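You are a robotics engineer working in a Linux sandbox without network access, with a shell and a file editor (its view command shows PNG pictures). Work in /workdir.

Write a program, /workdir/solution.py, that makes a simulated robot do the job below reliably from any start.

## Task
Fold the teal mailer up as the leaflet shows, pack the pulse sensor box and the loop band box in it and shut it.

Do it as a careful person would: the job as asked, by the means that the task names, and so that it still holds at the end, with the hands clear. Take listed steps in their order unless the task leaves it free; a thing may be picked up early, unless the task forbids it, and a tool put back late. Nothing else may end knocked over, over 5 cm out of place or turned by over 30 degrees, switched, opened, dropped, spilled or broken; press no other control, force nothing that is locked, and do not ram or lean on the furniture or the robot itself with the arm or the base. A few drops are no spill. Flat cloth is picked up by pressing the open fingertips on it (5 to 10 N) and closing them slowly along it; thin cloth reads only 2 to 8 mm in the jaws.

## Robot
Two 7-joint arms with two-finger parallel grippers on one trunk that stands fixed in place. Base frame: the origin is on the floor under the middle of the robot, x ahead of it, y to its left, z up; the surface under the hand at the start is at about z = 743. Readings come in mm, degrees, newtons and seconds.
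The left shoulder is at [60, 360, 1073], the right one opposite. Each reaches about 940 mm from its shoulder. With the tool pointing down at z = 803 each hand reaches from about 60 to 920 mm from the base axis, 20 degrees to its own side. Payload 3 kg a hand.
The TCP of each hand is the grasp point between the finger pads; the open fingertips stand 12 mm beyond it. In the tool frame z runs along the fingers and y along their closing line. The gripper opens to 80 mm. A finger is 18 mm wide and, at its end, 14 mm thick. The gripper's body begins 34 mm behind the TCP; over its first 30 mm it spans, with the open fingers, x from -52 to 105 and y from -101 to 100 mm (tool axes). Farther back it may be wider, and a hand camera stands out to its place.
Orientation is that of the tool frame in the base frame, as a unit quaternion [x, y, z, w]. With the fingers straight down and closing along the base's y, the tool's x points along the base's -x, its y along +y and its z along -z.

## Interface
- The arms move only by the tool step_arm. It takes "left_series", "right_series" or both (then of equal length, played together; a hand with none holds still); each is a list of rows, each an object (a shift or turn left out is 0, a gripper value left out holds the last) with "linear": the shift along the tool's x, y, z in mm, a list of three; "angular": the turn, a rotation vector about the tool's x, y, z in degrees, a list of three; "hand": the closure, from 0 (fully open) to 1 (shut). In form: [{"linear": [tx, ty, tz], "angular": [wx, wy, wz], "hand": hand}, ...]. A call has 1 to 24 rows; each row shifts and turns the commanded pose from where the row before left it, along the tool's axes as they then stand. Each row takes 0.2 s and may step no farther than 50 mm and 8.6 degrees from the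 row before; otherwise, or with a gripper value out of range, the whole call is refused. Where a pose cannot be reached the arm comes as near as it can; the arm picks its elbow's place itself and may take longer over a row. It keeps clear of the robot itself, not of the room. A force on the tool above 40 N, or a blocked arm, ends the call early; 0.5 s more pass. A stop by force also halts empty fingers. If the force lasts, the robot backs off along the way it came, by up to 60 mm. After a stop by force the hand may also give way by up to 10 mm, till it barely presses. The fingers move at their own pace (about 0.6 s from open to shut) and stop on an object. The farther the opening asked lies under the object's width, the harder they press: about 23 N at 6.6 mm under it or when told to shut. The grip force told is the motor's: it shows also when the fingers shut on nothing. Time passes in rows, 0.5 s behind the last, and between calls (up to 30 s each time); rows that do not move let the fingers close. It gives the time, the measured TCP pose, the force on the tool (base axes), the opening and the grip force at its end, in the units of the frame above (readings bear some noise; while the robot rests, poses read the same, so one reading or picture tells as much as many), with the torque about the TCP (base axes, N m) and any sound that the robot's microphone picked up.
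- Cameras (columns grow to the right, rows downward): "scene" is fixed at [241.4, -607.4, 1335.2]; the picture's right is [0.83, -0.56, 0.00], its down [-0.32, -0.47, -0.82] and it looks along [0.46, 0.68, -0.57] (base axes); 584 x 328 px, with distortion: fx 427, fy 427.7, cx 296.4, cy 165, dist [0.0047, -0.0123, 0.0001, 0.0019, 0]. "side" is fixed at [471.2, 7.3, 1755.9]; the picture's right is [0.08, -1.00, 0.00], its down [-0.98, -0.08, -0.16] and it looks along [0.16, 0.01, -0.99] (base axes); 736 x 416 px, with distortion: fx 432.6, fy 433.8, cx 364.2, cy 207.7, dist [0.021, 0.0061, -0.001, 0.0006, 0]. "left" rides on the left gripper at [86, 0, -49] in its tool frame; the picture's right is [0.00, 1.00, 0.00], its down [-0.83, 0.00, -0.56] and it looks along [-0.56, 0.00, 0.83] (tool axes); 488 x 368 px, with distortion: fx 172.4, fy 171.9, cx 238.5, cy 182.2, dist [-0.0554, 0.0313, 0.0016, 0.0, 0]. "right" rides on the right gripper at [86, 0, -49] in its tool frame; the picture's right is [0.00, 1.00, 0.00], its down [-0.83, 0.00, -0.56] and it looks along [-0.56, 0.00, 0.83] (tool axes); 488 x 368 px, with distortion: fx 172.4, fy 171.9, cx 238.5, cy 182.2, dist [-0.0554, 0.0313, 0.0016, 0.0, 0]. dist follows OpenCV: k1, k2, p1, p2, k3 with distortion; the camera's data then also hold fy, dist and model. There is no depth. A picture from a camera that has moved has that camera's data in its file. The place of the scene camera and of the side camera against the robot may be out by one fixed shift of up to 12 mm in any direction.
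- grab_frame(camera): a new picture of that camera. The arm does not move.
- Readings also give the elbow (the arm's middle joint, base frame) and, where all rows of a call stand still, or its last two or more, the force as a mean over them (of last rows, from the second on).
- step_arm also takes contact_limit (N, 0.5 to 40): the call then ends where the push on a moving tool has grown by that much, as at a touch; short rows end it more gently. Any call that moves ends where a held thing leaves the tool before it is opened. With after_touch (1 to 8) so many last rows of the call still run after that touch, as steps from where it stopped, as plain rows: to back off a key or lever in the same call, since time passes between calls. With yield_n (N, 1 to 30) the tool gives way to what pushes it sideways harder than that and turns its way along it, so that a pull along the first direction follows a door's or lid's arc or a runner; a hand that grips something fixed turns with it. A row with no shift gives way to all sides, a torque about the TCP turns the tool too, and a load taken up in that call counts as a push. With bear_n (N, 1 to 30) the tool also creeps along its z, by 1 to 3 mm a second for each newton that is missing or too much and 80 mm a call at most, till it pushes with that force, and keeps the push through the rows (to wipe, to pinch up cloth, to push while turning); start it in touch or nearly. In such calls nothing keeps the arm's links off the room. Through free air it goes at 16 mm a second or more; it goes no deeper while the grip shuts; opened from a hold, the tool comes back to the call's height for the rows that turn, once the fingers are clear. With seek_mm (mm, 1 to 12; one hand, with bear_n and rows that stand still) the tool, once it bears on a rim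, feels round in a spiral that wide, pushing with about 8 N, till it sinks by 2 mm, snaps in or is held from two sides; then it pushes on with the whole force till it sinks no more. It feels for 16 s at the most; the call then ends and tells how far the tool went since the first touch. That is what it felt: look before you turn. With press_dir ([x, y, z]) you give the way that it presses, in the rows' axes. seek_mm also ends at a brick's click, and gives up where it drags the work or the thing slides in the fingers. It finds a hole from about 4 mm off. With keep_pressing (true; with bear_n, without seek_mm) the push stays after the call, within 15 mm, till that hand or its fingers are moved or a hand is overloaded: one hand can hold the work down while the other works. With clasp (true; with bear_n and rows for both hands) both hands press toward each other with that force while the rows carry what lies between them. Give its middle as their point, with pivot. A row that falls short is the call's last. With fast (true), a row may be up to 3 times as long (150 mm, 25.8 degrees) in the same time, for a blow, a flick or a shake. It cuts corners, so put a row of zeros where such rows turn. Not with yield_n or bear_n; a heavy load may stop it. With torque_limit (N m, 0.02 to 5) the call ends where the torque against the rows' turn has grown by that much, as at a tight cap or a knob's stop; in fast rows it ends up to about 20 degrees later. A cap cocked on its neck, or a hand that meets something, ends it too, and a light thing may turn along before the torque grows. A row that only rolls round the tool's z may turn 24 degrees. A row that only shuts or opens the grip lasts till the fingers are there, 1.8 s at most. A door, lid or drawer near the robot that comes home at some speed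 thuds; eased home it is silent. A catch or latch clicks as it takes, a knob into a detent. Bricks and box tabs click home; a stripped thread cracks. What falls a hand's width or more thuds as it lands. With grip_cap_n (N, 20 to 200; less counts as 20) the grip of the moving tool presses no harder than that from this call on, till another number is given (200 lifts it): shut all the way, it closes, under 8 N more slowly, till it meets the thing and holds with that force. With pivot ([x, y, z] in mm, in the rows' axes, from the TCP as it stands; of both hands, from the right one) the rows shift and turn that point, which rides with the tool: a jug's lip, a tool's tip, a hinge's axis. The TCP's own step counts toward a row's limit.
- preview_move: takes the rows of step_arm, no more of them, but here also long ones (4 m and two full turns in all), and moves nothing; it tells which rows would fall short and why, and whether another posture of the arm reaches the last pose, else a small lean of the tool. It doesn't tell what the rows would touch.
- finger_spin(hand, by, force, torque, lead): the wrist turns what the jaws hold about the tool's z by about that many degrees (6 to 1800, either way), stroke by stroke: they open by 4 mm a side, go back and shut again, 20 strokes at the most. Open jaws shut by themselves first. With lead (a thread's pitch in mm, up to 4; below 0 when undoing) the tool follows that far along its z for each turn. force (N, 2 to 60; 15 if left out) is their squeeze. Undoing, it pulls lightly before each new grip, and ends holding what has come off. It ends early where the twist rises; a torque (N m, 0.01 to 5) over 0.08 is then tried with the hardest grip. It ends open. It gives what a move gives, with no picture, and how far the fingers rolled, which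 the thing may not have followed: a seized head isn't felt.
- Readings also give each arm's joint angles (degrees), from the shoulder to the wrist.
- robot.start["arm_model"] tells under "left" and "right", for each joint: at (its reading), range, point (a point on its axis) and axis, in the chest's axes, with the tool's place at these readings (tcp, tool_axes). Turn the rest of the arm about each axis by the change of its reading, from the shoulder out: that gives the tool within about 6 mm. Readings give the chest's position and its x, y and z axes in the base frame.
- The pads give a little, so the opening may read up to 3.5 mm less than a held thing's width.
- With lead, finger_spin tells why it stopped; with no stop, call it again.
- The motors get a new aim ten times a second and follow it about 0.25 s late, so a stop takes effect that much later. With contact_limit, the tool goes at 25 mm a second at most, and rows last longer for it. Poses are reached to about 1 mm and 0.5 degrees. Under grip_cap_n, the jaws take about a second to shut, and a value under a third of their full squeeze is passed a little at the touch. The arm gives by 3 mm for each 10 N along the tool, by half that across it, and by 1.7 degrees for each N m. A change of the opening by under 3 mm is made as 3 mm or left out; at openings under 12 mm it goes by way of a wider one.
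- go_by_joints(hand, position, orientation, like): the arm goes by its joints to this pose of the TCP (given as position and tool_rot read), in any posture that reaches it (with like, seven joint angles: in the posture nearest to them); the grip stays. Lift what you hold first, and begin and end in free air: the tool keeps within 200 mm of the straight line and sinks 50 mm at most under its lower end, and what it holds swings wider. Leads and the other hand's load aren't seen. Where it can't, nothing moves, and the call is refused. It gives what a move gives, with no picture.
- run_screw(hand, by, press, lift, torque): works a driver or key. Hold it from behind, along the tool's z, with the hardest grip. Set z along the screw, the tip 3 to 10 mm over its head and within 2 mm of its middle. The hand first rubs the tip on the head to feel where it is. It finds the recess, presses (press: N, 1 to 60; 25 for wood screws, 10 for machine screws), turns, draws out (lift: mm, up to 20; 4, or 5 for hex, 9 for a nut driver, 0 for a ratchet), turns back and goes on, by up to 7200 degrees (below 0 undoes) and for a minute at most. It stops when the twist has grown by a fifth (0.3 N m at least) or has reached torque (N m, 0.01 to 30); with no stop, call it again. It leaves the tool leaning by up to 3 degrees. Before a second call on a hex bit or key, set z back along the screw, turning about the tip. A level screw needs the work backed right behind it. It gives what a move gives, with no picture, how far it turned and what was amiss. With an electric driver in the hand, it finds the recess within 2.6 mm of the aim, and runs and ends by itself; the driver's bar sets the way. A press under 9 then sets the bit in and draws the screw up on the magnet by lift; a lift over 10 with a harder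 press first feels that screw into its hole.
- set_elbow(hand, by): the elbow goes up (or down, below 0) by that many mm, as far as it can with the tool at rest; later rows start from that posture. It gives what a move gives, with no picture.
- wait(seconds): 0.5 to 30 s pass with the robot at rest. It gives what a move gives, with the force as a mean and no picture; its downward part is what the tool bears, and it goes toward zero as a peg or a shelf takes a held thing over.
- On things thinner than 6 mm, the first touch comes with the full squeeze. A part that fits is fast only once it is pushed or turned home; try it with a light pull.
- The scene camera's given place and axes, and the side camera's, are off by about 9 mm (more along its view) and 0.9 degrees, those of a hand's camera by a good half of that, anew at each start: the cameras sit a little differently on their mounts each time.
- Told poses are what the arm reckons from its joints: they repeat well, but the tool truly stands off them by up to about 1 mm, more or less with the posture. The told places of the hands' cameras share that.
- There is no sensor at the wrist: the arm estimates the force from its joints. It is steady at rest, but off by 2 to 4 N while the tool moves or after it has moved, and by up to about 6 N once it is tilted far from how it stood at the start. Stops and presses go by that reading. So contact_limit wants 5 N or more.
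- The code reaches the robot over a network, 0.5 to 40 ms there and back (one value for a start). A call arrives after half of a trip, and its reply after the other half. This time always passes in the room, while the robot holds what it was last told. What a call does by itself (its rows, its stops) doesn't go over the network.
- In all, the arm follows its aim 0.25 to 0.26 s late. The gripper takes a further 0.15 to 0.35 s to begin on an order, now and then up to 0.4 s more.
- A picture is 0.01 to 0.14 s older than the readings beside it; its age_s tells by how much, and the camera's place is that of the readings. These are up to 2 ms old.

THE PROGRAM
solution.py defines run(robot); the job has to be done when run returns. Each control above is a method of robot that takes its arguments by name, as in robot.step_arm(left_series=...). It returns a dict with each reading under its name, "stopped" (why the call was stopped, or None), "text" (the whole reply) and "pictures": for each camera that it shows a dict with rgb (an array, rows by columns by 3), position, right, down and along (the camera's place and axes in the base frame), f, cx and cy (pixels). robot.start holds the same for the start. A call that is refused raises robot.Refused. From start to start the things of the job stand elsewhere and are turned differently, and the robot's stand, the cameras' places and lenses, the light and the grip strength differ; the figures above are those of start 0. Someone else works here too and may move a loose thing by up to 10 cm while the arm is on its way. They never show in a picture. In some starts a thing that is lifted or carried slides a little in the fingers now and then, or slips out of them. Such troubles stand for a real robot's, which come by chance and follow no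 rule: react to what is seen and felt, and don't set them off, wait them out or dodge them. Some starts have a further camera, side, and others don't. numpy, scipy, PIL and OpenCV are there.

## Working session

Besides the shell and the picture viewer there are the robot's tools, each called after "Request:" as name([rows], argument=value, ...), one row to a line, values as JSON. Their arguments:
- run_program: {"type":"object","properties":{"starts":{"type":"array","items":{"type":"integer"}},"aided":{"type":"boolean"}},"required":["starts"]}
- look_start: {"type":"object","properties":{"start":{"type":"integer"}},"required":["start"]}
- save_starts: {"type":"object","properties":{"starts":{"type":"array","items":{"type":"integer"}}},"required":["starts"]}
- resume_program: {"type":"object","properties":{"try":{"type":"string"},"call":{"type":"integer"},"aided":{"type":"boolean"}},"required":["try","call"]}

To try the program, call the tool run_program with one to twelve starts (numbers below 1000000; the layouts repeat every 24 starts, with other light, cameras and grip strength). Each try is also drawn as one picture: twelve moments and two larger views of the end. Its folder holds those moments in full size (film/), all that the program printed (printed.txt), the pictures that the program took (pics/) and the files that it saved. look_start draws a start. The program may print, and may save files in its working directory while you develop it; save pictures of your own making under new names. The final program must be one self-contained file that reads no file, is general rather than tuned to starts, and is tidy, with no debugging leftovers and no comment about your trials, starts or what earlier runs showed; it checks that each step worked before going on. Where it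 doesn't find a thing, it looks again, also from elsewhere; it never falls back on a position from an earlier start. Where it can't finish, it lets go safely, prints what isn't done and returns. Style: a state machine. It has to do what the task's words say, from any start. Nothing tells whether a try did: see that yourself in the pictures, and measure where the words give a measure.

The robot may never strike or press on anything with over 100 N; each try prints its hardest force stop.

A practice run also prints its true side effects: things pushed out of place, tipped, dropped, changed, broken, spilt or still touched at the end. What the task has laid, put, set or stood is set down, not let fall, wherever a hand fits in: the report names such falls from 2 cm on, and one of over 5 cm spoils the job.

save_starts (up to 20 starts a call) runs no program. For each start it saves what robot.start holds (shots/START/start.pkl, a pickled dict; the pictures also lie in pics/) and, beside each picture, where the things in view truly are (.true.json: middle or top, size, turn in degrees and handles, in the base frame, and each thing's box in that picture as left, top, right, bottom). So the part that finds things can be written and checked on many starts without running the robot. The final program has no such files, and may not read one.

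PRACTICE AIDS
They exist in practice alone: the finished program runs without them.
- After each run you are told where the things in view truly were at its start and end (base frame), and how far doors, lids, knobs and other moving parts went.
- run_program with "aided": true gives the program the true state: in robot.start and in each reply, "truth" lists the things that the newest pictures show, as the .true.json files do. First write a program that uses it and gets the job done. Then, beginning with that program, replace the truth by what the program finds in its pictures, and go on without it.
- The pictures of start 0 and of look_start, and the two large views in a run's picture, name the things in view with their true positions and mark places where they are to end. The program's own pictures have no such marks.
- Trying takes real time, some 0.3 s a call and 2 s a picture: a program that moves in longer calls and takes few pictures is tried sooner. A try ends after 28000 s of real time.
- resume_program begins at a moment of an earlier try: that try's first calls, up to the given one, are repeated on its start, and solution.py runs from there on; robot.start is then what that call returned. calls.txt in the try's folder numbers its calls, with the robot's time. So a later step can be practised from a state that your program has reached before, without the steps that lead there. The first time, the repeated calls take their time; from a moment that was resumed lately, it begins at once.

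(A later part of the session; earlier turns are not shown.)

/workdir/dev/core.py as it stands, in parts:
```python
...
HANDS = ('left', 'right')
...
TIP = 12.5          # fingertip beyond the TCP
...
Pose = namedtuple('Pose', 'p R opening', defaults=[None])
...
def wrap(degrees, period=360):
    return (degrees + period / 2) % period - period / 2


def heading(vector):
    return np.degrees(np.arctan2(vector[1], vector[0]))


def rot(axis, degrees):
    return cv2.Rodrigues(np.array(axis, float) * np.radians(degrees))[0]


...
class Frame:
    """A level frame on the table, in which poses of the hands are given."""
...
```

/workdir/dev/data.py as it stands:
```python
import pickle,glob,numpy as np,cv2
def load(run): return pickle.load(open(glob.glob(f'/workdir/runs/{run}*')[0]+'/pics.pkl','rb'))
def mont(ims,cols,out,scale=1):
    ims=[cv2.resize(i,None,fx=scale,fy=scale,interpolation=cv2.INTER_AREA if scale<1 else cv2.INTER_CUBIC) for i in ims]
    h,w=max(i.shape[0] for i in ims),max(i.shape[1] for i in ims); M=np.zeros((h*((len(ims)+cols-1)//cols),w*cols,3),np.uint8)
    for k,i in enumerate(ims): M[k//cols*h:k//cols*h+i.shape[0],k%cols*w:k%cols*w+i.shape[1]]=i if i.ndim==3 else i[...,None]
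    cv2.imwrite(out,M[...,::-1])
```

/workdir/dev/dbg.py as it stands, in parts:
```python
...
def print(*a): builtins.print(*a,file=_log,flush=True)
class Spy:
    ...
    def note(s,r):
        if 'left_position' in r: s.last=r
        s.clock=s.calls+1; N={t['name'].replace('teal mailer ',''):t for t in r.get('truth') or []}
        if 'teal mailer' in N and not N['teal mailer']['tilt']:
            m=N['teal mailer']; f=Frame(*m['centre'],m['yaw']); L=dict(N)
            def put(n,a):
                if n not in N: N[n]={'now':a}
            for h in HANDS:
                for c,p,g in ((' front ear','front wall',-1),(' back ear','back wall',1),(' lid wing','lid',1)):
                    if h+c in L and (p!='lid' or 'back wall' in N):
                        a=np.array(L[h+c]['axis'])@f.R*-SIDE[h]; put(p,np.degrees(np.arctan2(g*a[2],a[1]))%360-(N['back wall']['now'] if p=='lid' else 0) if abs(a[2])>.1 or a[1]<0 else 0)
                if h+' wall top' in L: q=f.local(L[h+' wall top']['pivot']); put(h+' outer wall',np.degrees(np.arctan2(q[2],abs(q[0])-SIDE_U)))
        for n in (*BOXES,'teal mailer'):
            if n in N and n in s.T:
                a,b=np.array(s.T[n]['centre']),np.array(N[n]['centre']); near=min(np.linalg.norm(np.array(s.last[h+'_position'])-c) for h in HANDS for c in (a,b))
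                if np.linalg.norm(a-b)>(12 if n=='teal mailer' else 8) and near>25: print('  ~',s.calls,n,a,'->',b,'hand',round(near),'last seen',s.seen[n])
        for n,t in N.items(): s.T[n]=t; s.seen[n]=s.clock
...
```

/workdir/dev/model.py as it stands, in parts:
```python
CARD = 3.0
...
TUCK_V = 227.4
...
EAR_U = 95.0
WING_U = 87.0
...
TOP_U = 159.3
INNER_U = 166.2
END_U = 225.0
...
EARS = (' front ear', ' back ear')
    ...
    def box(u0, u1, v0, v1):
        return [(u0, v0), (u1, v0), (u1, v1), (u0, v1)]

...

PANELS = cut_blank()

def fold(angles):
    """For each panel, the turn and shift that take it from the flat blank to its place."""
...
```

View /tmp/a.png

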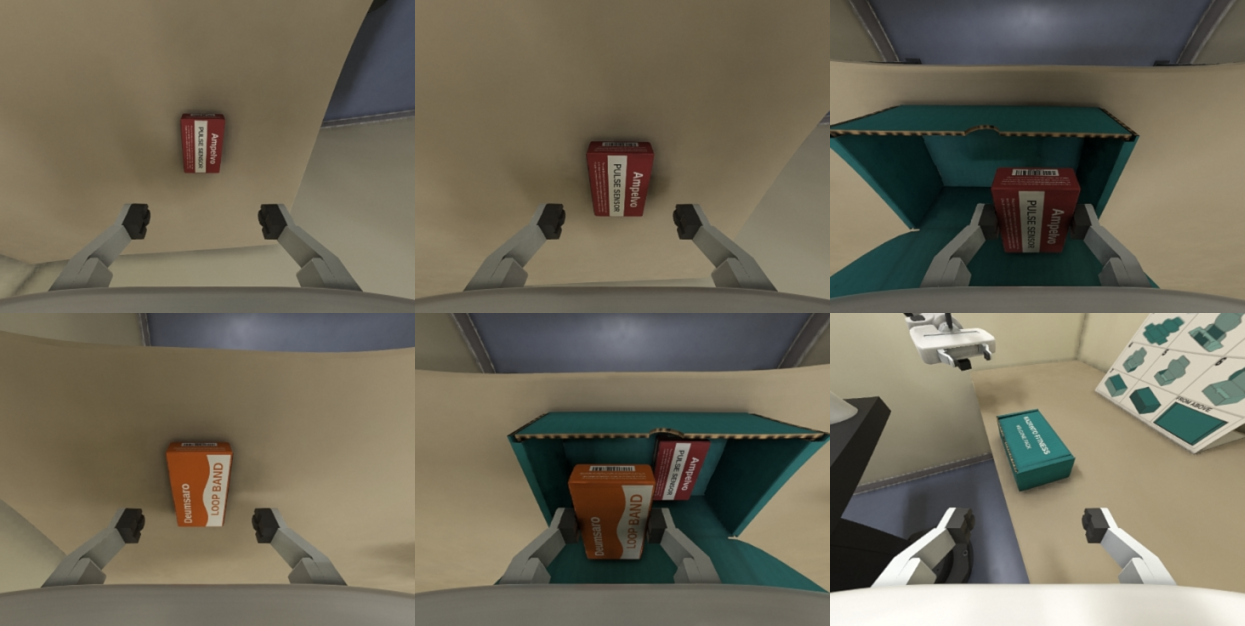

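```bash
cd /workdir && cp dev/eyes.py dev/eyes_v1.py && cat > dev/eyes.py <<'E'
class View:
    """A picture of a hand's camera. The mount, which all pictures of that camera share, tells by
    how much the camera is shifted and turned from its told place."""

    def __init__(self, picture, hand, opening, mount):
        self.rgb = np.asarray(picture['rgb'], np.float32)
        self.position = np.array(picture['position'], float)
        self.axes = np.array([picture[key] for key in ('right', 'down', 'along')], float)
        self.focus = np.array([picture['f'], picture.get('fy', picture['f'])])
        self.centre = np.array([picture['cx'], picture['cy']])
        self.dist = picture.get('dist', np.zeros(5))
        self.mount = mount
        self.clear = self.beside_hand(hand, opening)
        self.tint = self.rgb[..., 1] - self.rgb[..., 0]
        red, green, blue = np.moveaxis(np.log(cv2.GaussianBlur(self.rgb, (0, 0), 0.6) + 4), -1, 0)
        self.redness, self.yellowness = red - green, green - blue
        self.teal = np.where(self.redness < -0.35, 1, -1).astype(np.float32) * self.clear

    def beside_hand(self, hand, opening):
        """1 for the pixels that the hand itself does not cover."""
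        xy = (np.indices(self.rgb.shape[1::-1]).T - self.centre) / self.focus
        rays = (xy @ self.axes[:2] + self.axes[2]) @ hand.R
        eye = (self.position - hand.p) @ hand.R
        _, y, z = np.moveaxis(eye + rays * (10 - eye[0]) / np.minimum(rays[..., :1], -1e-3), -1, 0)
        finger = (z < TIP + 5) & (abs(y) > 0.38 * opening - 2) & (abs(y) < opening / 2 + 26 - z / 2)
        return 1 - (finger | (z < -29)).astype(np.float32)

    def pixels(self, points):
        d = ((points - self.position) @ self.axes.T - self.mount[:3]) @ rot(self.mount[3:], 1)
        depth = np.maximum(d[..., 2], 1e-3)
        x, y = d[..., 0] / depth, d[..., 1] / depth
        k1, k2, p1, p2, k3 = self.dist
        r2 = np.minimum(x * x + y * y, 3.5)
        gain = 1 + r2 * (k1 + r2 * (k2 + r2 * k3))
        bent = np.stack([x * gain + 2 * p1 * x * y + p2 * (r2 + 2 * x * x),
                         y * gain + 2 * p2 * x * y + p1 * (r2 + 2 * y * y)], -1)
        return np.clip(bent, -9, 9) * self.focus + self.centre

    def sample(self, image, points):
        return pick(image, self.pixels(points))


def pick(image, pixels):
    return cv2.remap(image, pixels.astype(np.float32), None, cv2.INTER_LINEAR)


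def unit(vectors):
    return vectors / (np.linalg.norm(vectors, axis=-1, keepdims=True) + 1e-9)


def within(panel, points):
    """Which points of the flat blank lie on a panel."""
    sides = np.roll(panel.outline, 1, 0) - panel.outline
    normals = sides[:, ::-1] * (1, -1)
    beyond = points[..., :2] @ normals.T > (panel.outline * normals).sum(1)
    return beyond.all(-1) | ~beyond.any(-1)


def edge_marks():
    """Points along the panels' cut edges and creases: panel number, place, outward direction, whether on a crease."""
    marks = []
    for k, panel in enumerate(PANELS.values()):
        for a, b in zip(panel.outline, np.roll(panel.outline, 1, 0)):
            outward = unit((b - a)[::-1] * (1, -1))
            outward *= np.sign(outward @ (a - panel.outline.mean(0)))
            for p in np.linspace(a, b, 2 + int(np.linalg.norm(b - a) / MARK_STEP))[1:-1]:
                beyond = [name for name, other in PANELS.items() if within(other, p + outward)]
                if beyond in ([], [panel.parent]):
                    marks.append((k, (*p, CARD / 2), (*outward, 0), bool(beyond)))
    return [np.array(column) for column in zip(*marks)]


MARK_STEP = 5
MARKS = edge_marks()


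class Mailer:
    """The mailer at some place and with some angles of its creases, to be compared with pictures."""

    def __init__(self, frame, angles):
        self.frame, self.angles = frame, angles
        places = fold(angles)
        self.R = np.array([frame.R @ places[name][0] for name in PANELS])
        self.t = frame.world([places[name][1] for name in PANELS])

    def bent(self, angles):
        return Mailer(self.frame, {**self.angles, **angles})

    def world(self, panels, points):
        return np.einsum('nij,nj->ni', self.R[panels], points) + self.t[panels]

    def visible_edges(self, view):
        """The marks that a camera sees, with their pixels and their outward directions in the picture."""
        panels, points, outward, crease = MARKS
        eyes = np.einsum('kji,kj->ki', self.R, view.position - self.t)
        sight, along = eyes[panels] - points, np.cross(outward, (0, 0, 1))
        rim = unit(np.cross(along, sight))
        points = points + CARD / 2 * np.where(crease[:, None], rim * np.sign((rim * outward).sum(1))[:, None],
                                              np.sign(sight) * (0, 0, 1))
        world = self.world(panels, points)
        facing = dict(zip(PANELS, eyes[:, 2] > CARD / 2))
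        seen = ~crease | np.array([facing[name] != facing.get(PANELS[name].parent) for name in PANELS])[panels]
        for k, panel in enumerate(PANELS.values()):
            local = (world - self.t[k]) @ self.R[k]
            part = ([[0.2], [CARD - 0.2]] - local[:, 2]) / (eyes[k, 2] - local[:, 2])
            covers = (part > 0.003) & (part < 1) & within(panel, local + part[..., None] * (eyes[k] - local))
            seen &= ~covers.any(0) | (panels == k)
        pixels, ahead, aside = (view.pixels(self.world(panels, points + d)) for d in (0, along, outward))
        normals = unit((ahead - pixels)[:, ::-1] * (1, -1))
        normals *= np.sign((normals * (aside - pixels)).sum(1))[:, None]
        seen &= pick(view.clear, pixels + np.multiply.outer((-4, 0, 4), normals)).min(0) == 1
        return panels[seen], points[seen], pixels[seen], normals[seen]

    def match_edges(self, view, reach):
        """For the visible marks: where within reach the teal ends most sharply, and how sharply (0 to 1)."""
        panels, points, pixels, normals = self.visible_edges(view)
        if not len(panels):
            return panels, points, pixels, normals, np.zeros(0)
        offsets = np.arange(-2 * reach - 1, 2 * reach + 1.1, 0.25)
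        profiles = sum(pick(view.tint, (pixels + k * normals[:, ::-1] * (1, -1))[:, None] + offsets[:, None] * normals[:, None])
                       for k in (-1, 0, 1)) / 3
        drops = profiles[:, :-6] - profiles[:, 6:]
        peaks = (drops[:, 1:-1] >= drops[:, :-2]) & (drops[:, 1:-1] >= drops[:, 2:])
        sharp = peaks * np.clip(2 * drops[:, 1:-1] / np.maximum(profiles[:, 1:-7], 30) - 0.15, 0, 1)
        sharp *= (profiles[:, :-8] > 12) * np.exp(-(offsets[4:-4] / reach) ** 2 / 2)
        return panels, points, pixels + offsets[4:-4][sharp.argmax(1), None] * normals, normals, sharp.max(1)

    def silhouette(self, view):
        mask = np.zeros(view.teal.shape, np.uint8)
        for R, t, panel in zip(self.R, self.t, PANELS.values()):
            corners = view.pixels(panel.outline @ R[:, :2].T + t + R[:, 2] * CARD / 2)
            cv2.fillConvexPoly(mask, np.round(corners * 16).astype(np.int32), 1, shift=4)
        return mask > 0

    def score(self, views):
        """How well the pictures bear this shape out."""
        return sum((self.match_edges(view, 1.5)[-1] - 0.3).sum() + 0.05 * view.teal[self.silhouette(view)].sum()
                   for view in views)

    def agreement(self, views):
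        """The share of the visible edges that the pictures show in their places."""
        sharp = np.concatenate([self.match_edges(view, 1)[-1] for view in views])
        return (sharp > 0.3).sum() / max(len(sharp), 100)

    def sought(self, views, reach, turn):
        """The same shape at the place nearby where it covers the most teal."""
        grid = np.mgrid[-220:221:20, -110:281:20, 1:2].reshape(3, -1).T
        body = self.frame.local(np.vstack([grid[within(panel, grid)] @ R.T + t
                                           for R, t, panel in zip(self.R, self.t, PANELS.values())]))
        frame = self.frame
        for reach, stride, turn, notch in ((reach, 16, turn, 8), (16, 4, 8, 2)):
            shifts = np.mgrid[-reach:reach + 1:stride, -reach:reach + 1:stride, 0:1].reshape(3, -1).T
            options = []
            for twist in range(-turn, turn + 1, notch):
                points = Frame(*frame.origin, frame.yaw + twist).world(body) + shifts[:, None]
                gain = sum(view.sample(view.teal, points).mean(1) for view in views)
                gain -= 3e-4 * (np.linalg.norm(shifts, axis=1) + 2 * abs(twist))
                options.append((gain.max(), *(frame.origin + shifts[gain.argmax()]), wrap(frame.yaw + twist)))
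            frame = Frame(*max(options)[1:])
        return Mailer(frame, self.angles)

    def refined(self, views, mounts=(), height_play=0):
        """The shape nearby whose edges fit the pictures best. The mounts given are adjusted along with it."""
        start = np.concatenate([self.frame.origin, [self.frame.yaw], [self.angles[name] for name in CREASES], *mounts])
        play = np.array([20, 20, height_play, 10] + [0 if mounts else 4] * len(CREASES) + [5, 5, 5, .6, .6, .6] * len(mounts))
        free = np.diag(play)[play > 0]

        def shape(change):
            place, angles, *shifts = np.split(start + change @ free, [4, 4 + len(CREASES), 10 + len(CREASES)])
            for mount, shift in zip(mounts, shifts):
                mount[:] = shift
            return Mailer(Frame(*place), dict(zip(CREASES, angles)))

        def misfit(change):
            mailer = shape(change)
            return np.concatenate([((view.pixels(mailer.world(panels, points)) - found) * normals).sum(1)
                                   for view, (panels, points, found, normals, _) in zip(views, matches)])

        change, nudges = np.zeros(len(free)), np.eye(len(free))
        for reach in (6, 4, 3, 2, 1.5, 1, 1):
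            matches = [shape(change).match_edges(view, reach) for view in views]
            miss = misfit(change)
            slopes = np.array([misfit(change + 0.01 * nudge) - miss for nudge in nudges]) / 0.01
            weights = np.concatenate([match[-1] for match in matches]) ** 2 / (1 + (2 * miss / reach) ** 2) / reach
            change -= np.linalg.solve(slopes * weights @ slopes.T + nudges, slopes * weights @ miss + change)
        return shape(change)

    def followed(self, views, meant):
        """The mailer as the pictures show it after a step that was meant to bring some creases to given angles."""
        options = []
        for guess in [self.bent(meant), self][:1 + bool(meant)]:
            mailer = guess.sought(views, 112, 40).refined(views)
            for name in meant:
                mailer = max([mailer] + [mailer.bent({name: angle}) for angle in range(-40, 135, 5)],
                             key=lambda option: option.score(views))
            options.append(mailer.refined(views))
        return max(options, key=lambda option: option.score(views))


def table_edge(views, z):
    """The table's front edge as its x at y = 0 and its slope."""
    xs, ys = np.arange(300, 900, 2.), np.arange(-500, 501, 5.)
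    grid = np.stack(np.broadcast_arrays(xs[:, None], ys, z), -1)
    votes = 0
    for view in views:
        top = cv2.GaussianBlur(view.sample(view.rgb, grid), (0, 0), 1)
        r, g, b = np.moveaxis(np.log(top + 4), -1, 0)
        warm = (r - b > 0.15) & (r > 4)
        ref = [np.median(c[150:][warm[150:]]) for c in (r - g, g - b, g)]
        table = (abs(r - g - ref[0]) < .08) & (abs(g - b - ref[1]) < .1) & (abs(g - ref[2]) < .35)
        off = ~table & (g - r < .25) & (view.sample(view.clear, grid) == 1)
        votes = votes + (np.roll(table, -2, 0) & np.roll(table, -6, 0) & np.roll(off, 2, 0) & np.roll(off, 6, 0))
    votes = cv2.GaussianBlur(votes.astype(np.float32), (0, 0), 1)
    return max((votes[np.round((x + k * ys - 300) / 2).astype(int), np.arange(len(ys))].sum(), x, k)
               for x in range(380, 640) for k in np.arange(-.15, .15, .005))[1:]


E
sed -i "s/^PANELS = cut_blank()/PANELS = cut_blank()\nCREASES = list(PANELS)[1:]/" dev/model.py
cat > dev/ev.py <<'E'
import sys,time; sys.path.insert(0,'/workdir/dev')
from data import *
for f in ('core','model','eyes'): exec(open(f'/workdir/dev/{f}.py').read())
np.set_printoptions(suppress=True,linewidth=200,precision=1)
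AB={'front wall':'F','back wall':'B','lid':'L','tuck flap':'T'}
for a in HANDS:
    for b,c in (('front ear','f'),('back ear','b'),('outer wall','o'),('wall top','t'),('inner wall','i'),('lid wing','w')): AB[a+' '+b]=a[0]+c
def mkview(e,M):
    c,cam,p,T,s,h=e; return View(p,Pose(np.array(h[cam+'_position']),Rotation.from_quat(h[cam+'_tool_rot']).as_matrix()),h[cam+'_gripper_width'],M[cam])
def pairs(P): return [(a,b) for a,b in zip(P,P[1:]) if b[0]==a[0]+1 and a[1]=='left' and b[1]=='right']
def cmp(m,T,lim=2.5):
    t=T['teal mailer']; d=-m.frame.local(t['centre'])
    return f"d {d[0]:.1f} {d[1]:.1f} y{wrap(m.frame.yaw-t['yaw']):.1f} "+' '.join(f"{AB[n]}{m.angles[n]:.0f}/{T[n]['now']:.0f}" for n in AB if n in T and T[n]['age']<4 and abs(m.angles[n]-T[n]['now'])>lim)
def draw(m,v,k=3,box=(100,0,400,300)):
    im=cv2.resize(v.rgb.astype('u1'),None,fx=k,fy=k,interpolation=cv2.INTER_CUBIC); px=m.visible_edges(v)[2]; sh=m.match_edges(v,1)[-1]
    for p,s in zip(px,sh): cv2.circle(im,tuple(np.round(((p+.5)*k-.5)*8).astype(int)),10,(255,255,0) if s>.3 else (255,0,255),-1,cv2.LINE_AA,3)
    return im[box[1]*k:box[3]*k,box[0]*k:box[2]*k]
def calib(Q):
    M={h:np.zeros(6) for h in HANDS}; V=[mkview(e,M) for q in Q[:3] for e in q]
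    m=Mailer(Frame(630,-60,740),dict.fromkeys(CREASES,0.)).sought(V[:4],256,176)
    m=m.refined(V,list(M.values()),10).refined(V,list(M.values()),10)
    return m,M,V
E
cat > /tmp/t.py <<'E'
exec(open('/workdir/dev/ev.py').read())
for run in ('063_start0','063_start6','064_start25','064_start28','064_start36','064_start44'):
    Q=pairs(load(run)); t0=time.time(); m,M,V=calib(Q); T=Q[2][1][3]
    print(run,f'{time.time()-t0:.1f}s',cmp(m,T),'z %.1f'%m.frame.origin[2],T['teal mailer']['foot_top_z'],T['teal mailer']['centre'][2],M['left'],M['right'],'%.2f'%m.agreement(V))
mont([draw(m,v,2,(0,0,488,330)) for v in (V[1],V[5])],1,'/tmp/a.png')
E
python3 /tmp/t.py
```

```text
063_start0 3.5s d -1.0 -1.5 y-0.4  z 742.8 [743.0, 746.0] 745.0 [ 4.6  1.1 -1.4  0.1  0.2 -0.2] [ 5.7  3.9 -0.7 -0.3  0.5 -0.4] 0.77
063_start6 3.6s d 0.7 -0.7 y-0.3  z 741.0 [741.0, 744.0] 743.0 [ 1.9  1.1 -1.3 -0.6 -0.4  0.3] [ 2.4 -1.4  3.2  0.1 -0.3 -0.7] 0.80
064_start25 3.6s d 0.0 -0.0 y0.0  z 739.5 [740.0, 743.0] 741.0 [-2.9 -3.3 -5.3 -0.6  0.5 -0.4] [ 1.7  4.2 -3.7 -0.3  0.4  0.1] 0.78
064_start28 3.4s d 1.2 -1.5 y0.5  z 747.7 [748.0, 751.0] 749.0 [ 3.7  4.7  2.3  0.1 -0.2  0.1] [-1.1 -0.6  7.3  0.1  0.1 -0.2] 0.74
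064_start36 3.7s d 0.6 -0.2 y0.3  z 744.9 [745.0, 748.0] 746.0 [ 1.  -3.3 10.8 -0.1  0.1  0.2] [  2.6  -5.1 -10.2   0.3   0.9  -0.8] 0.73
064_start44 3.7s d 0.3 1.8 y-0.7  z 738.6 [739.0, 742.0] 740.0 [ 6.   0.5  2.   0.1  0.  -0.3] [ 8.7  3.1  6.2  0.2 -0.2  0.3] 0.81
```

```bash
cd /workdir && cat > /tmp/t.py <<'E'
exec(open('/workdir/dev/ev.py').read())
acc=0;W=0; k=2.5
us,vs=np.arange(-240,240,1/k),np.arange(295,-130,-1/k); g=np.stack(np.broadcast_arrays(us,vs[:,None],3.),-1)
for run in ('063_start0','063_start6','064_start25','064_start28','064_start36','064_start44'):
    Q=pairs(load(run)); m,M,V=calib(Q); G=m.frame.world(g)
    for v in V:
        w=(v.sample(v.clear,G)==1)/np.linalg.norm(G-v.position,axis=-1)**4; acc=acc+w*v.sample(v.tint,G); W=W+w
im=np.repeat(np.clip(acc/W*2+60,0,255).astype('u1')[...,None],3,2)
for p in PANELS.values(): cv2.polylines(im,[np.round((p.outline*(1,-1)+(240,295))*k*8).astype('i4')],True,(255,0,0),1,cv2.LINE_AA,3)
mont([im[:,500:]],1,'/tmp/a.png')
E
python3 /tmp/t.py
```

```text
(no output)
```

View /tmp/a.png

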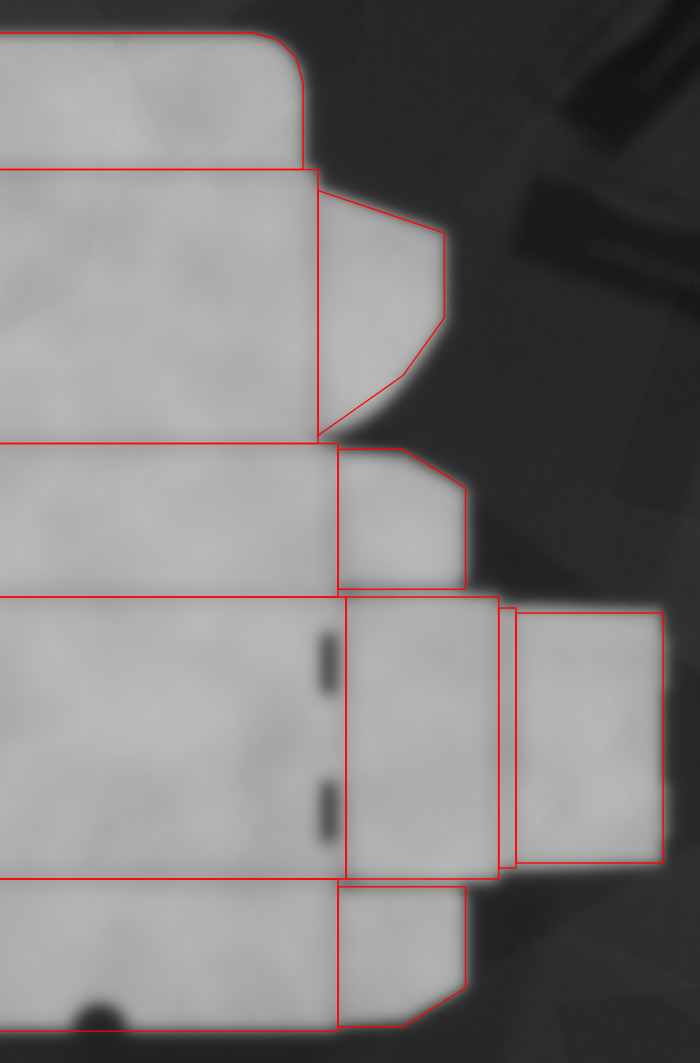

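```bash
cd /workdir && dev/rep model.py <<'E'
    wing = [(WING_U, 121), (121, 145), (137.5, 168), (137.5, 202), (WING_U, 219)]
=====
    wing = [(WING_U, 119), (102, 126), (116, 137), (128, 151), (137.5, 167), (137.5, 202.5), (WING_U, 220)]
    inner = [(INNER_U, -53), (END_U, -51), (END_U, 51), (INNER_U, 53)]
#####
box(TOP_U, INNER_U, -52, 52), side)
=====
box(TOP_U, INNER_U, -53, 53), side)
#####
box(INNER_U, END_U, -50, 50), side)
=====
inner, side)
E
cat > /tmp/t.py <<'E'
exec(open('/workdir/dev/ev.py').read())
res={}
for run in ('063_start0','063_start6','064_start25','064_start28','064_start36','064_start44'):
    Q=pairs(load(run)); m,M,V=calib(Q); print(cmp(m,Q[2][1][3]),'%.1f'%m.frame.origin[2])
    for v in V:
        pa,pt,found,n,sh=m.match_edges(v,2); px=v.pixels(m.world(pa,pt))
        idx=[np.argmin(np.linalg.norm(MARKS[1]-p,axis=1)+99*(MARKS[0]!=k)) for p,k in zip(pt,pa)]; o=MARKS[2][idx]
        sc=((v.pixels(m.world(pa,pt+o))-px)*n).sum(1); d=((found-px)*n).sum(1)/sc; strip=((m.frame.local(v.position)-pt)*o).sum(1)>40
        for k,p,oo,dd,s,c,st in zip(pa,pt,o,d,sh,sc,strip):
            if s>.4 and c>.3: res.setdefault((list(PANELS)[k].replace('left ','').replace('right ',''),round(heading(oo*(np.sign(p[0]) or 1,1,1)))),{0:[],1:[]})[int(st)].append(dd)
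print('; '.join(f'{k} {np.median(v[0]):.1f}/{np.median(v[1]):.1f}' for k,v in res.items() if len(v[0])>8 and v[1]))
E
python3 /tmp/t.py
```

```text
d -1.1 -1.2 y-0.4  742.4
d 0.8 -0.7 y-0.3  740.9
d 0.2 0.2 y0.0  739.4
d 1.4 -1.4 y0.4  747.9
d 0.5 -0.0 y0.2  744.8
d 0.3 1.4 y-0.7  738.4
('front wall', -90) 0.0/0.0; ('lid', 0) 0.3/0.6; ('lid', 90) 0.0/0.8; ('tuck flap', 90) 0.0/0.0; ('tuck flap', 75) -0.5/0.0; ('tuck flap', 45) 0.0/-0.2; ('tuck flap', 15) 0.5/0.0; ('tuck flap', 0) 1.0/0.6; ('front ear', 0) 0.6/0.5; ('front ear', -58) -0.6/-0.5; ('front ear', -90) -1.1/-1.0; ('back ear', 0) 0.5/0.5; ('back ear', 58) -0.8/-0.5; ('back ear', 90) -1.5/-1.0; ('lid wing', -65) -0.5/0.0; ('lid wing', -52) 1.0/1.5; ('lid wing', -41) 0.5/0.5; ('lid wing', -31) 0.5/0.5; ('lid wing', 0) 0.9/0.9; ('lid wing', 71) 0.0/0.5; ('outer wall', -90) 0.0/0.5; ('outer wall', 90) 0.4/1.1; ('wall top', -90) 0.5/1.3; ('wall top', 90) 0.5/1.2; ('inner wall', -88) 0.0/0.0; ('inner wall', 0) 0.4/0.0; ('inner wall', 88) 0.0/0.0; ('front ear', 90) -2.3/-1.4; ('back wall', 90) -1.5/-1.0; ('back ear', -90) -2.6/-1.6
```

```bash
cd /workdir && dev/rep model.py <<'E'
[(EAR_U, 59.5), (146, 59.5), (146, 100), (121, 115.5), (EAR_U, 115.5)]
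=====
[(EAR_U, 59.5), (146.5, 59.5), (146.5, 99.5), (121, 114.5), (EAR_U, 114.5)]
#####
(102, 126), (116, 137), (128, 151), (137.5, 167), (137.5, 202.5)
=====
(102, 125.5), (117, 137), (128.5, 151), (138, 167), (138, 202.5)
#####
[(81, TUCK_V)] + [(61 + 20
=====
[(81.5, TUCK_V)] + [(61.5 + 20
E
cat > dev/ev2.py <<'E'
exec(open('/workdir/dev/ev.py').read())
from multiprocessing import Pool
def meant(s,m):
    A=m.angles; sides=lambda o,t,i:{h+p:a for h in HANDS for p,a in ((' outer wall',o),(' wall top',t),(' inner wall',i))}
    def ears(lim,a): return {h+e:a for h in [h for h in HANDS if min(A[h+e] for e in EARS)<lim][:1] for e in EARS}
    return {'raise_back':{'back wall':29},'raise_front':{'front wall':46},'crease_front':{'front wall':91,'left front ear':-21,'right front ear':-21},
      'crease_back':{'back wall':91,'left back ear':-21,'right back ear':-21},'bend_ears':ears(22,38),'crease_ears':ears(70,84),'raise_sides':sides(18,19,5),'roll_sides':sides(90,88,92),
      'fold_wings':{h+' lid wing':101 for h in [h for h in HANDS if A[h+' lid wing']<80][:1]},'shut_lid':{'lid':91,'tuck flap':88}}.get(s,{})
def one(run):
    cv2.setNumThreads(1); Q=pairs(load(run)); m,M,V=calib(Q); out=[run]; R=[]
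    for q in Q[2:]:
        V=[mkview(e,M) for e in q]; t0=time.time(); s=q[0][4]; T=q[1][3]
        if s=='arrange': m=m.sought(V,160,64)
        m=m.followed(V,meant(s,m)); R.append((q[0][0],tuple(m.frame.origin)+(m.frame.yaw,),m.angles))
        out.append(f'{q[0][0]} {s[:9]} {time.time()-t0:.0f}s a{m.agreement(V):.2f} '+cmp(m,T,3.5))
    pickle.dump((M,R),open(f'/tmp/fit_{run}.pkl','wb')); return '\n'.join(out)
if __name__=='__main__':
    for o in Pool(2).map(one,sys.argv[1:]): print(o)
E
export OMP_NUM_THREADS=1 OPENBLAS_NUM_THREADS=1; time python3 dev/ev2.py 064_start25 063_start0
```

```text
064_start25
27 arrange 0s a0.82 d 0.2 -0.1 y0.1 
38 arrange 0s a0.78 d 0.2 0.1 y-0.2 
49 arrange 0s a0.78 d 0.1 0.4 y0.2 
60 arrange 0s a0.80 d -0.5 0.4 y0.4 
70 arrange 0s a0.82 d -0.3 0.1 y-0.4 
86 raise_bac 1s a0.79 d -0.3 0.5 y-0.4 
101 raise_fro 1s a0.76 d -0.5 0.4 y-0.1 
117 crease_fr 2s a0.79 d 0.2 0.9 y0.0 
136 crease_ba 2s a0.57 d -0.4 10.0 y-0.2 F79/89 B97/89 L-6/1 lf-14/-18 lb-9/-18 rf-14/-18 rb-7/-18
152 bend_ears 2s a0.62 d -0.5 1.5 y0.2 lf-5/39 rf-5/-18
168 bend_ears 2s a0.70 d -0.6 0.7 y0.1 lf-5/39 rf-2/25
184 bend_ears 2s a0.54 d -0.7 13.7 y0.3 F74/85 B99/87 L-11/1 lf-2/39 lb34/38 rf-5/39 rb-17/39
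202 crease_ea 2s a0.75 d -0.3 0.8 y-0.0 B95/90 L-7/0 lf-3/84 rf-2/39 rb-17/39
220 crease_ea 2s a0.74 d -0.4 0.9 y-0.3 B94/90 L-6/1 lf-8/84 rf2/86 rb-16/82
232 raise_sid 4s a0.71 d -0.3 -0.1 y-0.2 lf-8/84 rf2/85 rb-16/82
245 raise_sid 4s a0.53 d -0.8 9.9 y-0.3 F80/88 B97/84 L-15/0 lf-11/84 lb87/84 rf-0/85 rb-17/82
277 roll_side 4s a0.49 d -0.8 10.3 y-0.4 F81/89 B98/89 L-10/0 lf-11/90 lt94/87 li-36/92 rf0/90 rb-18/90 rt95/82 ri92/98
297 pack 0s a0.48 d -0.7 7.4 y-0.3 F82/89 B96/89 L-8/0 lf-12/90 lt95/87 li-35/92 rf0/90 rb-19/90 rt95/82 ri92/98
317 pack 0s a0.58 d -0.4 0.9 y-0.3 B94/89 L-7/0 lf-12/90 lt93/87 li-36/92 rf0/90 rb-20/90 rt95/82 ri91/98
333 fold_wing 1s a0.49 d 0.1 12.3 y0.5 B101/90 L-10/0 lf-12/90 lt93/87 li-36/92 rf-1/90 rb-20/90 rt95/82 ri91/98
349 fold_wing 1s a0.58 d -0.3 0.5 y-0.1 B94/91 L-6/1 lf-12/90 lt92/87 li-37/92 rf1/90 rb-20/90 rt96/82 ri91/98
367 shut_lid 2s a0.52 d 1.1 0.9 y0.1 L83/91 lf-13/90 lt93/87 li-36/92 rf1/90 rb-20/90 rt95/82 ri90/98
063_start0
27 arrange 1s a0.78 d -1.2 -1.3 y-0.4 
38 arrange 1s a0.80 d 0.1 -1.5 y0.6 
48 arrange 1s a0.78 d -0.3 -1.9 y-0.1 
64 raise_bac 1s a0.74 d -0.2 -1.3 y0.2 
79 raise_fro 1s a0.72 d -0.5 -1.7 y-0.4 
95 crease_fr 2s a0.75 d -0.0 -0.7 y-0.4 rf-19/-23
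114 crease_ba 2s a0.83 d -0.3 -0.3 y0.4 lf-18/-23 rf-19/-23
130 bend_ears 2s a0.67 d -0.6 0.4 y-0.4 F91/85 lf-6/38
146 bend_ears 2s a0.60 d -0.5 -0.4 y-0.0 F92/85 lf-5/38 rf-20/38 rb-22/38
164 crease_ea 2s a0.41 d 0.3 14.7 y-0.2 F96/91 B97/91 lf-28/86 lb93/84 lw4/0 rf-20/38 rb-22/38
182 crease_ea 2s a0.45 d 0.2 6.4 y-0.1 F99/92 B96/91 L-4/1 lf-17/86 rf-14/84 rb-22/85
194 raise_sid 4s a0.59 d 0.2 -1.8 y0.3 F100/91 lf-16/86 rf-15/84 rb-22/85
207 raise_sid 4s a0.62 d 0.1 -1.4 y0.3 F103/89 lf-16/86 rf-4/84 rb-25/85
239 roll_side 4s a0.41 d -0.2 11.4 y-0.1 F105/89 B96/89 L-5/0 lf-13/90 lb83/90 lo115/90 lt15/88 li4/91 rf-4/90 rb-25/90 ro114/90 rt15/88 ri4/91
259 pack 0s a0.40 d 0.2 11.6 y-0.3 F105/89 B98/89 L-8/0 lf-14/90 lb83/90 lo115/90 lt15/88 li4/91 rf-4/90 rb-25/90 ro114/90 rt15/88 ri4/91
279 pack 0s a0.48 d -0.0 0.1 y-0.3 F107/89 lf-13/90 lb85/90 lo114/90 lt15/88 li5/91 rf-2/90 rb-25/90 ro114/90 rt15/88 ri4/91
295 fold_wing 1s a0.47 d 0.5 -0.5 y0.1 F110/89 lf-11/90 lo114/90 lt15/88 li5/91 rf-1/90 rb-25/90 ro114/90 rt15/87 ri4/92
311 fold_wing 1s a0.47 d -0.4 -1.5 y0.1 F112/89 L-4/1 lf-11/90 lo114/90 lt15/88 li5/92 rf1/90 rb-25/90 ro114/90 rt15/87 ri4/92 rw106/103
329 shut_lid 2s a0.36 d -2.4 -0.1 y-1.0 F114/89 L108/91 lf-9/90 lo116/90 lt15/88 li4/92 rf3/90 rb-25/90 ro113/90 rt15/87 ri5/92 rw106/103
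real	0m39.894s
user	1m14.223s
sys	0m1.759s
```

```bash
cd /workdir && dev/rep eyes.py <<'E'
        self.teal = np.where(self.redness < -0.35, 1, -1).astype(np.float32) * self.clear
=====
        self.teal = np.where(closed(-self.redness) > 0.35, 1, -1).astype(np.float32) * self.clear
        # A cut edge in front of other card shows as a thin line that is not teal.
        self.seams = (1 - np.maximum(self.tint, 0) / np.maximum(closed(self.tint), 1) - 0.08) * (self.teal > 0)
#####
def unit(vectors):
=====
def closed(image):
    return cv2.morphologyEx(image, cv2.MORPH_CLOSE, np.ones((5, 5)))


def unit(vectors):
#####
        return sum((self.match_edges(view, 1.5)[-1] - 0.3).sum() + 0.05 * view.teal[self.silhouette(view)].sum()
                   for view in views)
=====
        return sum(view.teal[self.silhouette(view)].sum() + 4 * view.seams[self.seams(view)].sum() for view in views)
#####
    def score(self, views):
=====
    def seams(self, view):
        """The pixels near which the cut edges that face a camera lie."""
        marks = self.visible_edges(view)[0]
        panels, points, outward, crease = (column[marks] for column in MARKS)
        world = self.world(panels, points)
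        shown = ~crease & ((unit(view.position - world) * (self.world(panels, points + outward) - world)).sum(1) > 0.1)
        mask = np.zeros(view.teal.shape, np.uint8)
        mask[tuple(np.round(view.pixels(world[shown])).astype(int).T[::-1])] = 1
        return cv2.dilate(mask, None) > 0

    def score(self, views):
#####
        return panels[seen], points[seen], pixels[seen], normals[seen]
=====
        return seen, points[seen], pixels[seen], normals[seen]
#####
        panels, points, pixels, normals = self.visible_edges(view)
=====
        marks, points, pixels, normals = self.visible_edges(view)
        panels = MARKS[0][marks]
#####
        for reach in (6, 4, 3, 2, 1.5, 1, 1):
=====
        for reach in (8, 6, 4, 3, 2, 1.5, 1, 1):
#####
(2 * miss / reach) ** 2) / reach
=====
(2 * miss / reach) ** 2) / reach ** 4
E
export OMP_NUM_THREADS=1 OPENBLAS_NUM_THREADS=1; time python3 dev/ev2.py 064_start25 063_start0 | grep -v arrange
```

```text
064_start25
86 raise_bac 1s a0.79 d -0.3 0.5 y-0.4 
101 raise_fro 1s a0.77 d -0.5 0.4 y-0.2 
117 crease_fr 2s a0.80 d 0.2 0.8 y0.0 
136 crease_ba 2s a0.85 d -0.4 0.6 y-0.2 
152 bend_ears 2s a0.67 d -0.6 0.0 y0.2 
168 bend_ears 2s a0.73 d -0.5 -0.6 y0.3 
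184 bend_ears 2s a0.70 d -0.7 -0.3 y0.2 lt-4/-0
202 crease_ea 2s a0.77 d -0.2 0.1 y0.1 
220 crease_ea 2s a0.76 d -0.4 -0.1 y-0.2 
232 raise_sid 3s a0.74 d -0.3 -0.1 y-0.2 lt-5/-0 rt-4/-0
245 raise_sid 4s a0.76 d -0.8 -0.4 y-0.3 rf81/85
277 roll_side 4s a0.23 d -1.3 13.9 y-0.3 F83/89 B85/89 lf82/90 lb83/90 lt95/87 rf80/90 rb79/90 rt45/82 ri130/98
297 pack 0s a0.68 d -0.7 1.1 y-0.3 lf84/90 lb85/90 lt97/87 rf82/90 rb81/90 rt47/82 ri130/98
317 pack 0s a0.67 d -0.5 1.0 y-0.3 lf84/90 lb85/90 lt97/87 rf82/90 rb82/90 rt49/82 ri130/98
333 fold_wing 1s a0.66 d -0.2 0.5 y0.2 lf84/90 lb86/90 lt97/87 rf83/90 rb84/90 rt52/82 ri130/98
349 fold_wing 1s a0.66 d -0.1 0.5 y-0.1 L-5/1 lf84/90 lt97/87 li89/92 rf83/90 rt55/82 ri130/98
367 shut_lid 2s a0.63 d -0.9 1.0 y0.0 lf85/90 lt97/87 li89/92 rf83/90 rt57/82 ri131/98
063_start0
64 raise_bac 1s a0.74 d -0.3 -1.3 y0.2 
79 raise_fro 1s a0.72 d -0.5 -1.7 y-0.4 
95 crease_fr 2s a0.74 d 0.0 -0.8 y-0.3 lf-18/-23
114 crease_ba 2s a0.82 d -0.4 -0.3 y0.4 rf-19/-23
130 bend_ears 2s a0.66 d -0.6 -0.4 y-0.4 F89/85 lf26/38
146 bend_ears 2s a0.64 d -0.5 -1.1 y-0.0 F91/85 lf26/38 rf30/38
164 crease_ea 2s a0.75 d 0.4 -0.8 y-0.0 rf31/38
182 crease_ea 2s a0.74 d 0.3 -1.1 y-0.1 
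194 raise_sid 3s a0.72 d 0.2 -1.9 y0.3 lt-5/-0
207 raise_sid 3s a0.70 d 0.2 -1.7 y0.3 rf81/84
239 roll_side 4s a0.47 d -1.5 0.7 y-1.2 lf84/90 lb83/90 rf82/90 rb81/90 ri95/91
259 pack 0s a0.61 d 0.1 -0.7 y-0.3 lf85/90 lb84/90 rf84/90 rb82/90 ri95/91
279 pack 0s a0.64 d -0.0 -0.4 y-0.3 rf86/90 rb85/90
295 fold_wing 1s a0.58 d 0.4 -0.7 y0.1 lf85/90 lw109/101 rf85/90 rb86/90 rt92/87
311 fold_wing 1s a0.61 d -0.7 -1.4 y0.1 rf84/90 rb86/90 rt93/87
329 shut_lid 2s a0.54 d -2.4 -0.4 y-0.1 L95/91 rf82/90 rb85/90 rt94/87
real	0m36.269s
user	1m7.438s
sys	0m1.980s
```

```bash
cd /workdir && cat > dev/ov.py <<'E'
exec(open('/workdir/dev/ev.py').read())
ims=[]
for a in sys.argv[1:]:
    run,c=a.split(':'); M,R=pickle.load(open(f'/tmp/fit_{run}.pkl','rb')); true=c.endswith('t'); c=int(c.strip('t')); q=[q for q in pairs(load(run)) if q[0][0]==c][0]; _,f,A=[r for r in R if r[0]==c][0]
    if true: A={n:q[1][3][n]['now'] if n in q[1][3] else 0 for n in A}
    m=Mailer(Frame(*f),A)
    for e in q:
        v=mkview(e,M); x=int(v.pixels(m.frame.world([0,20,60]))[0]); ims.append(draw(m,v,3,(x-100,10,x+100,260)))
mont(ims,2,'/tmp/a.png')
E
python3 dev/ov.py 063_start0:146t
```

```text
(no output)
```

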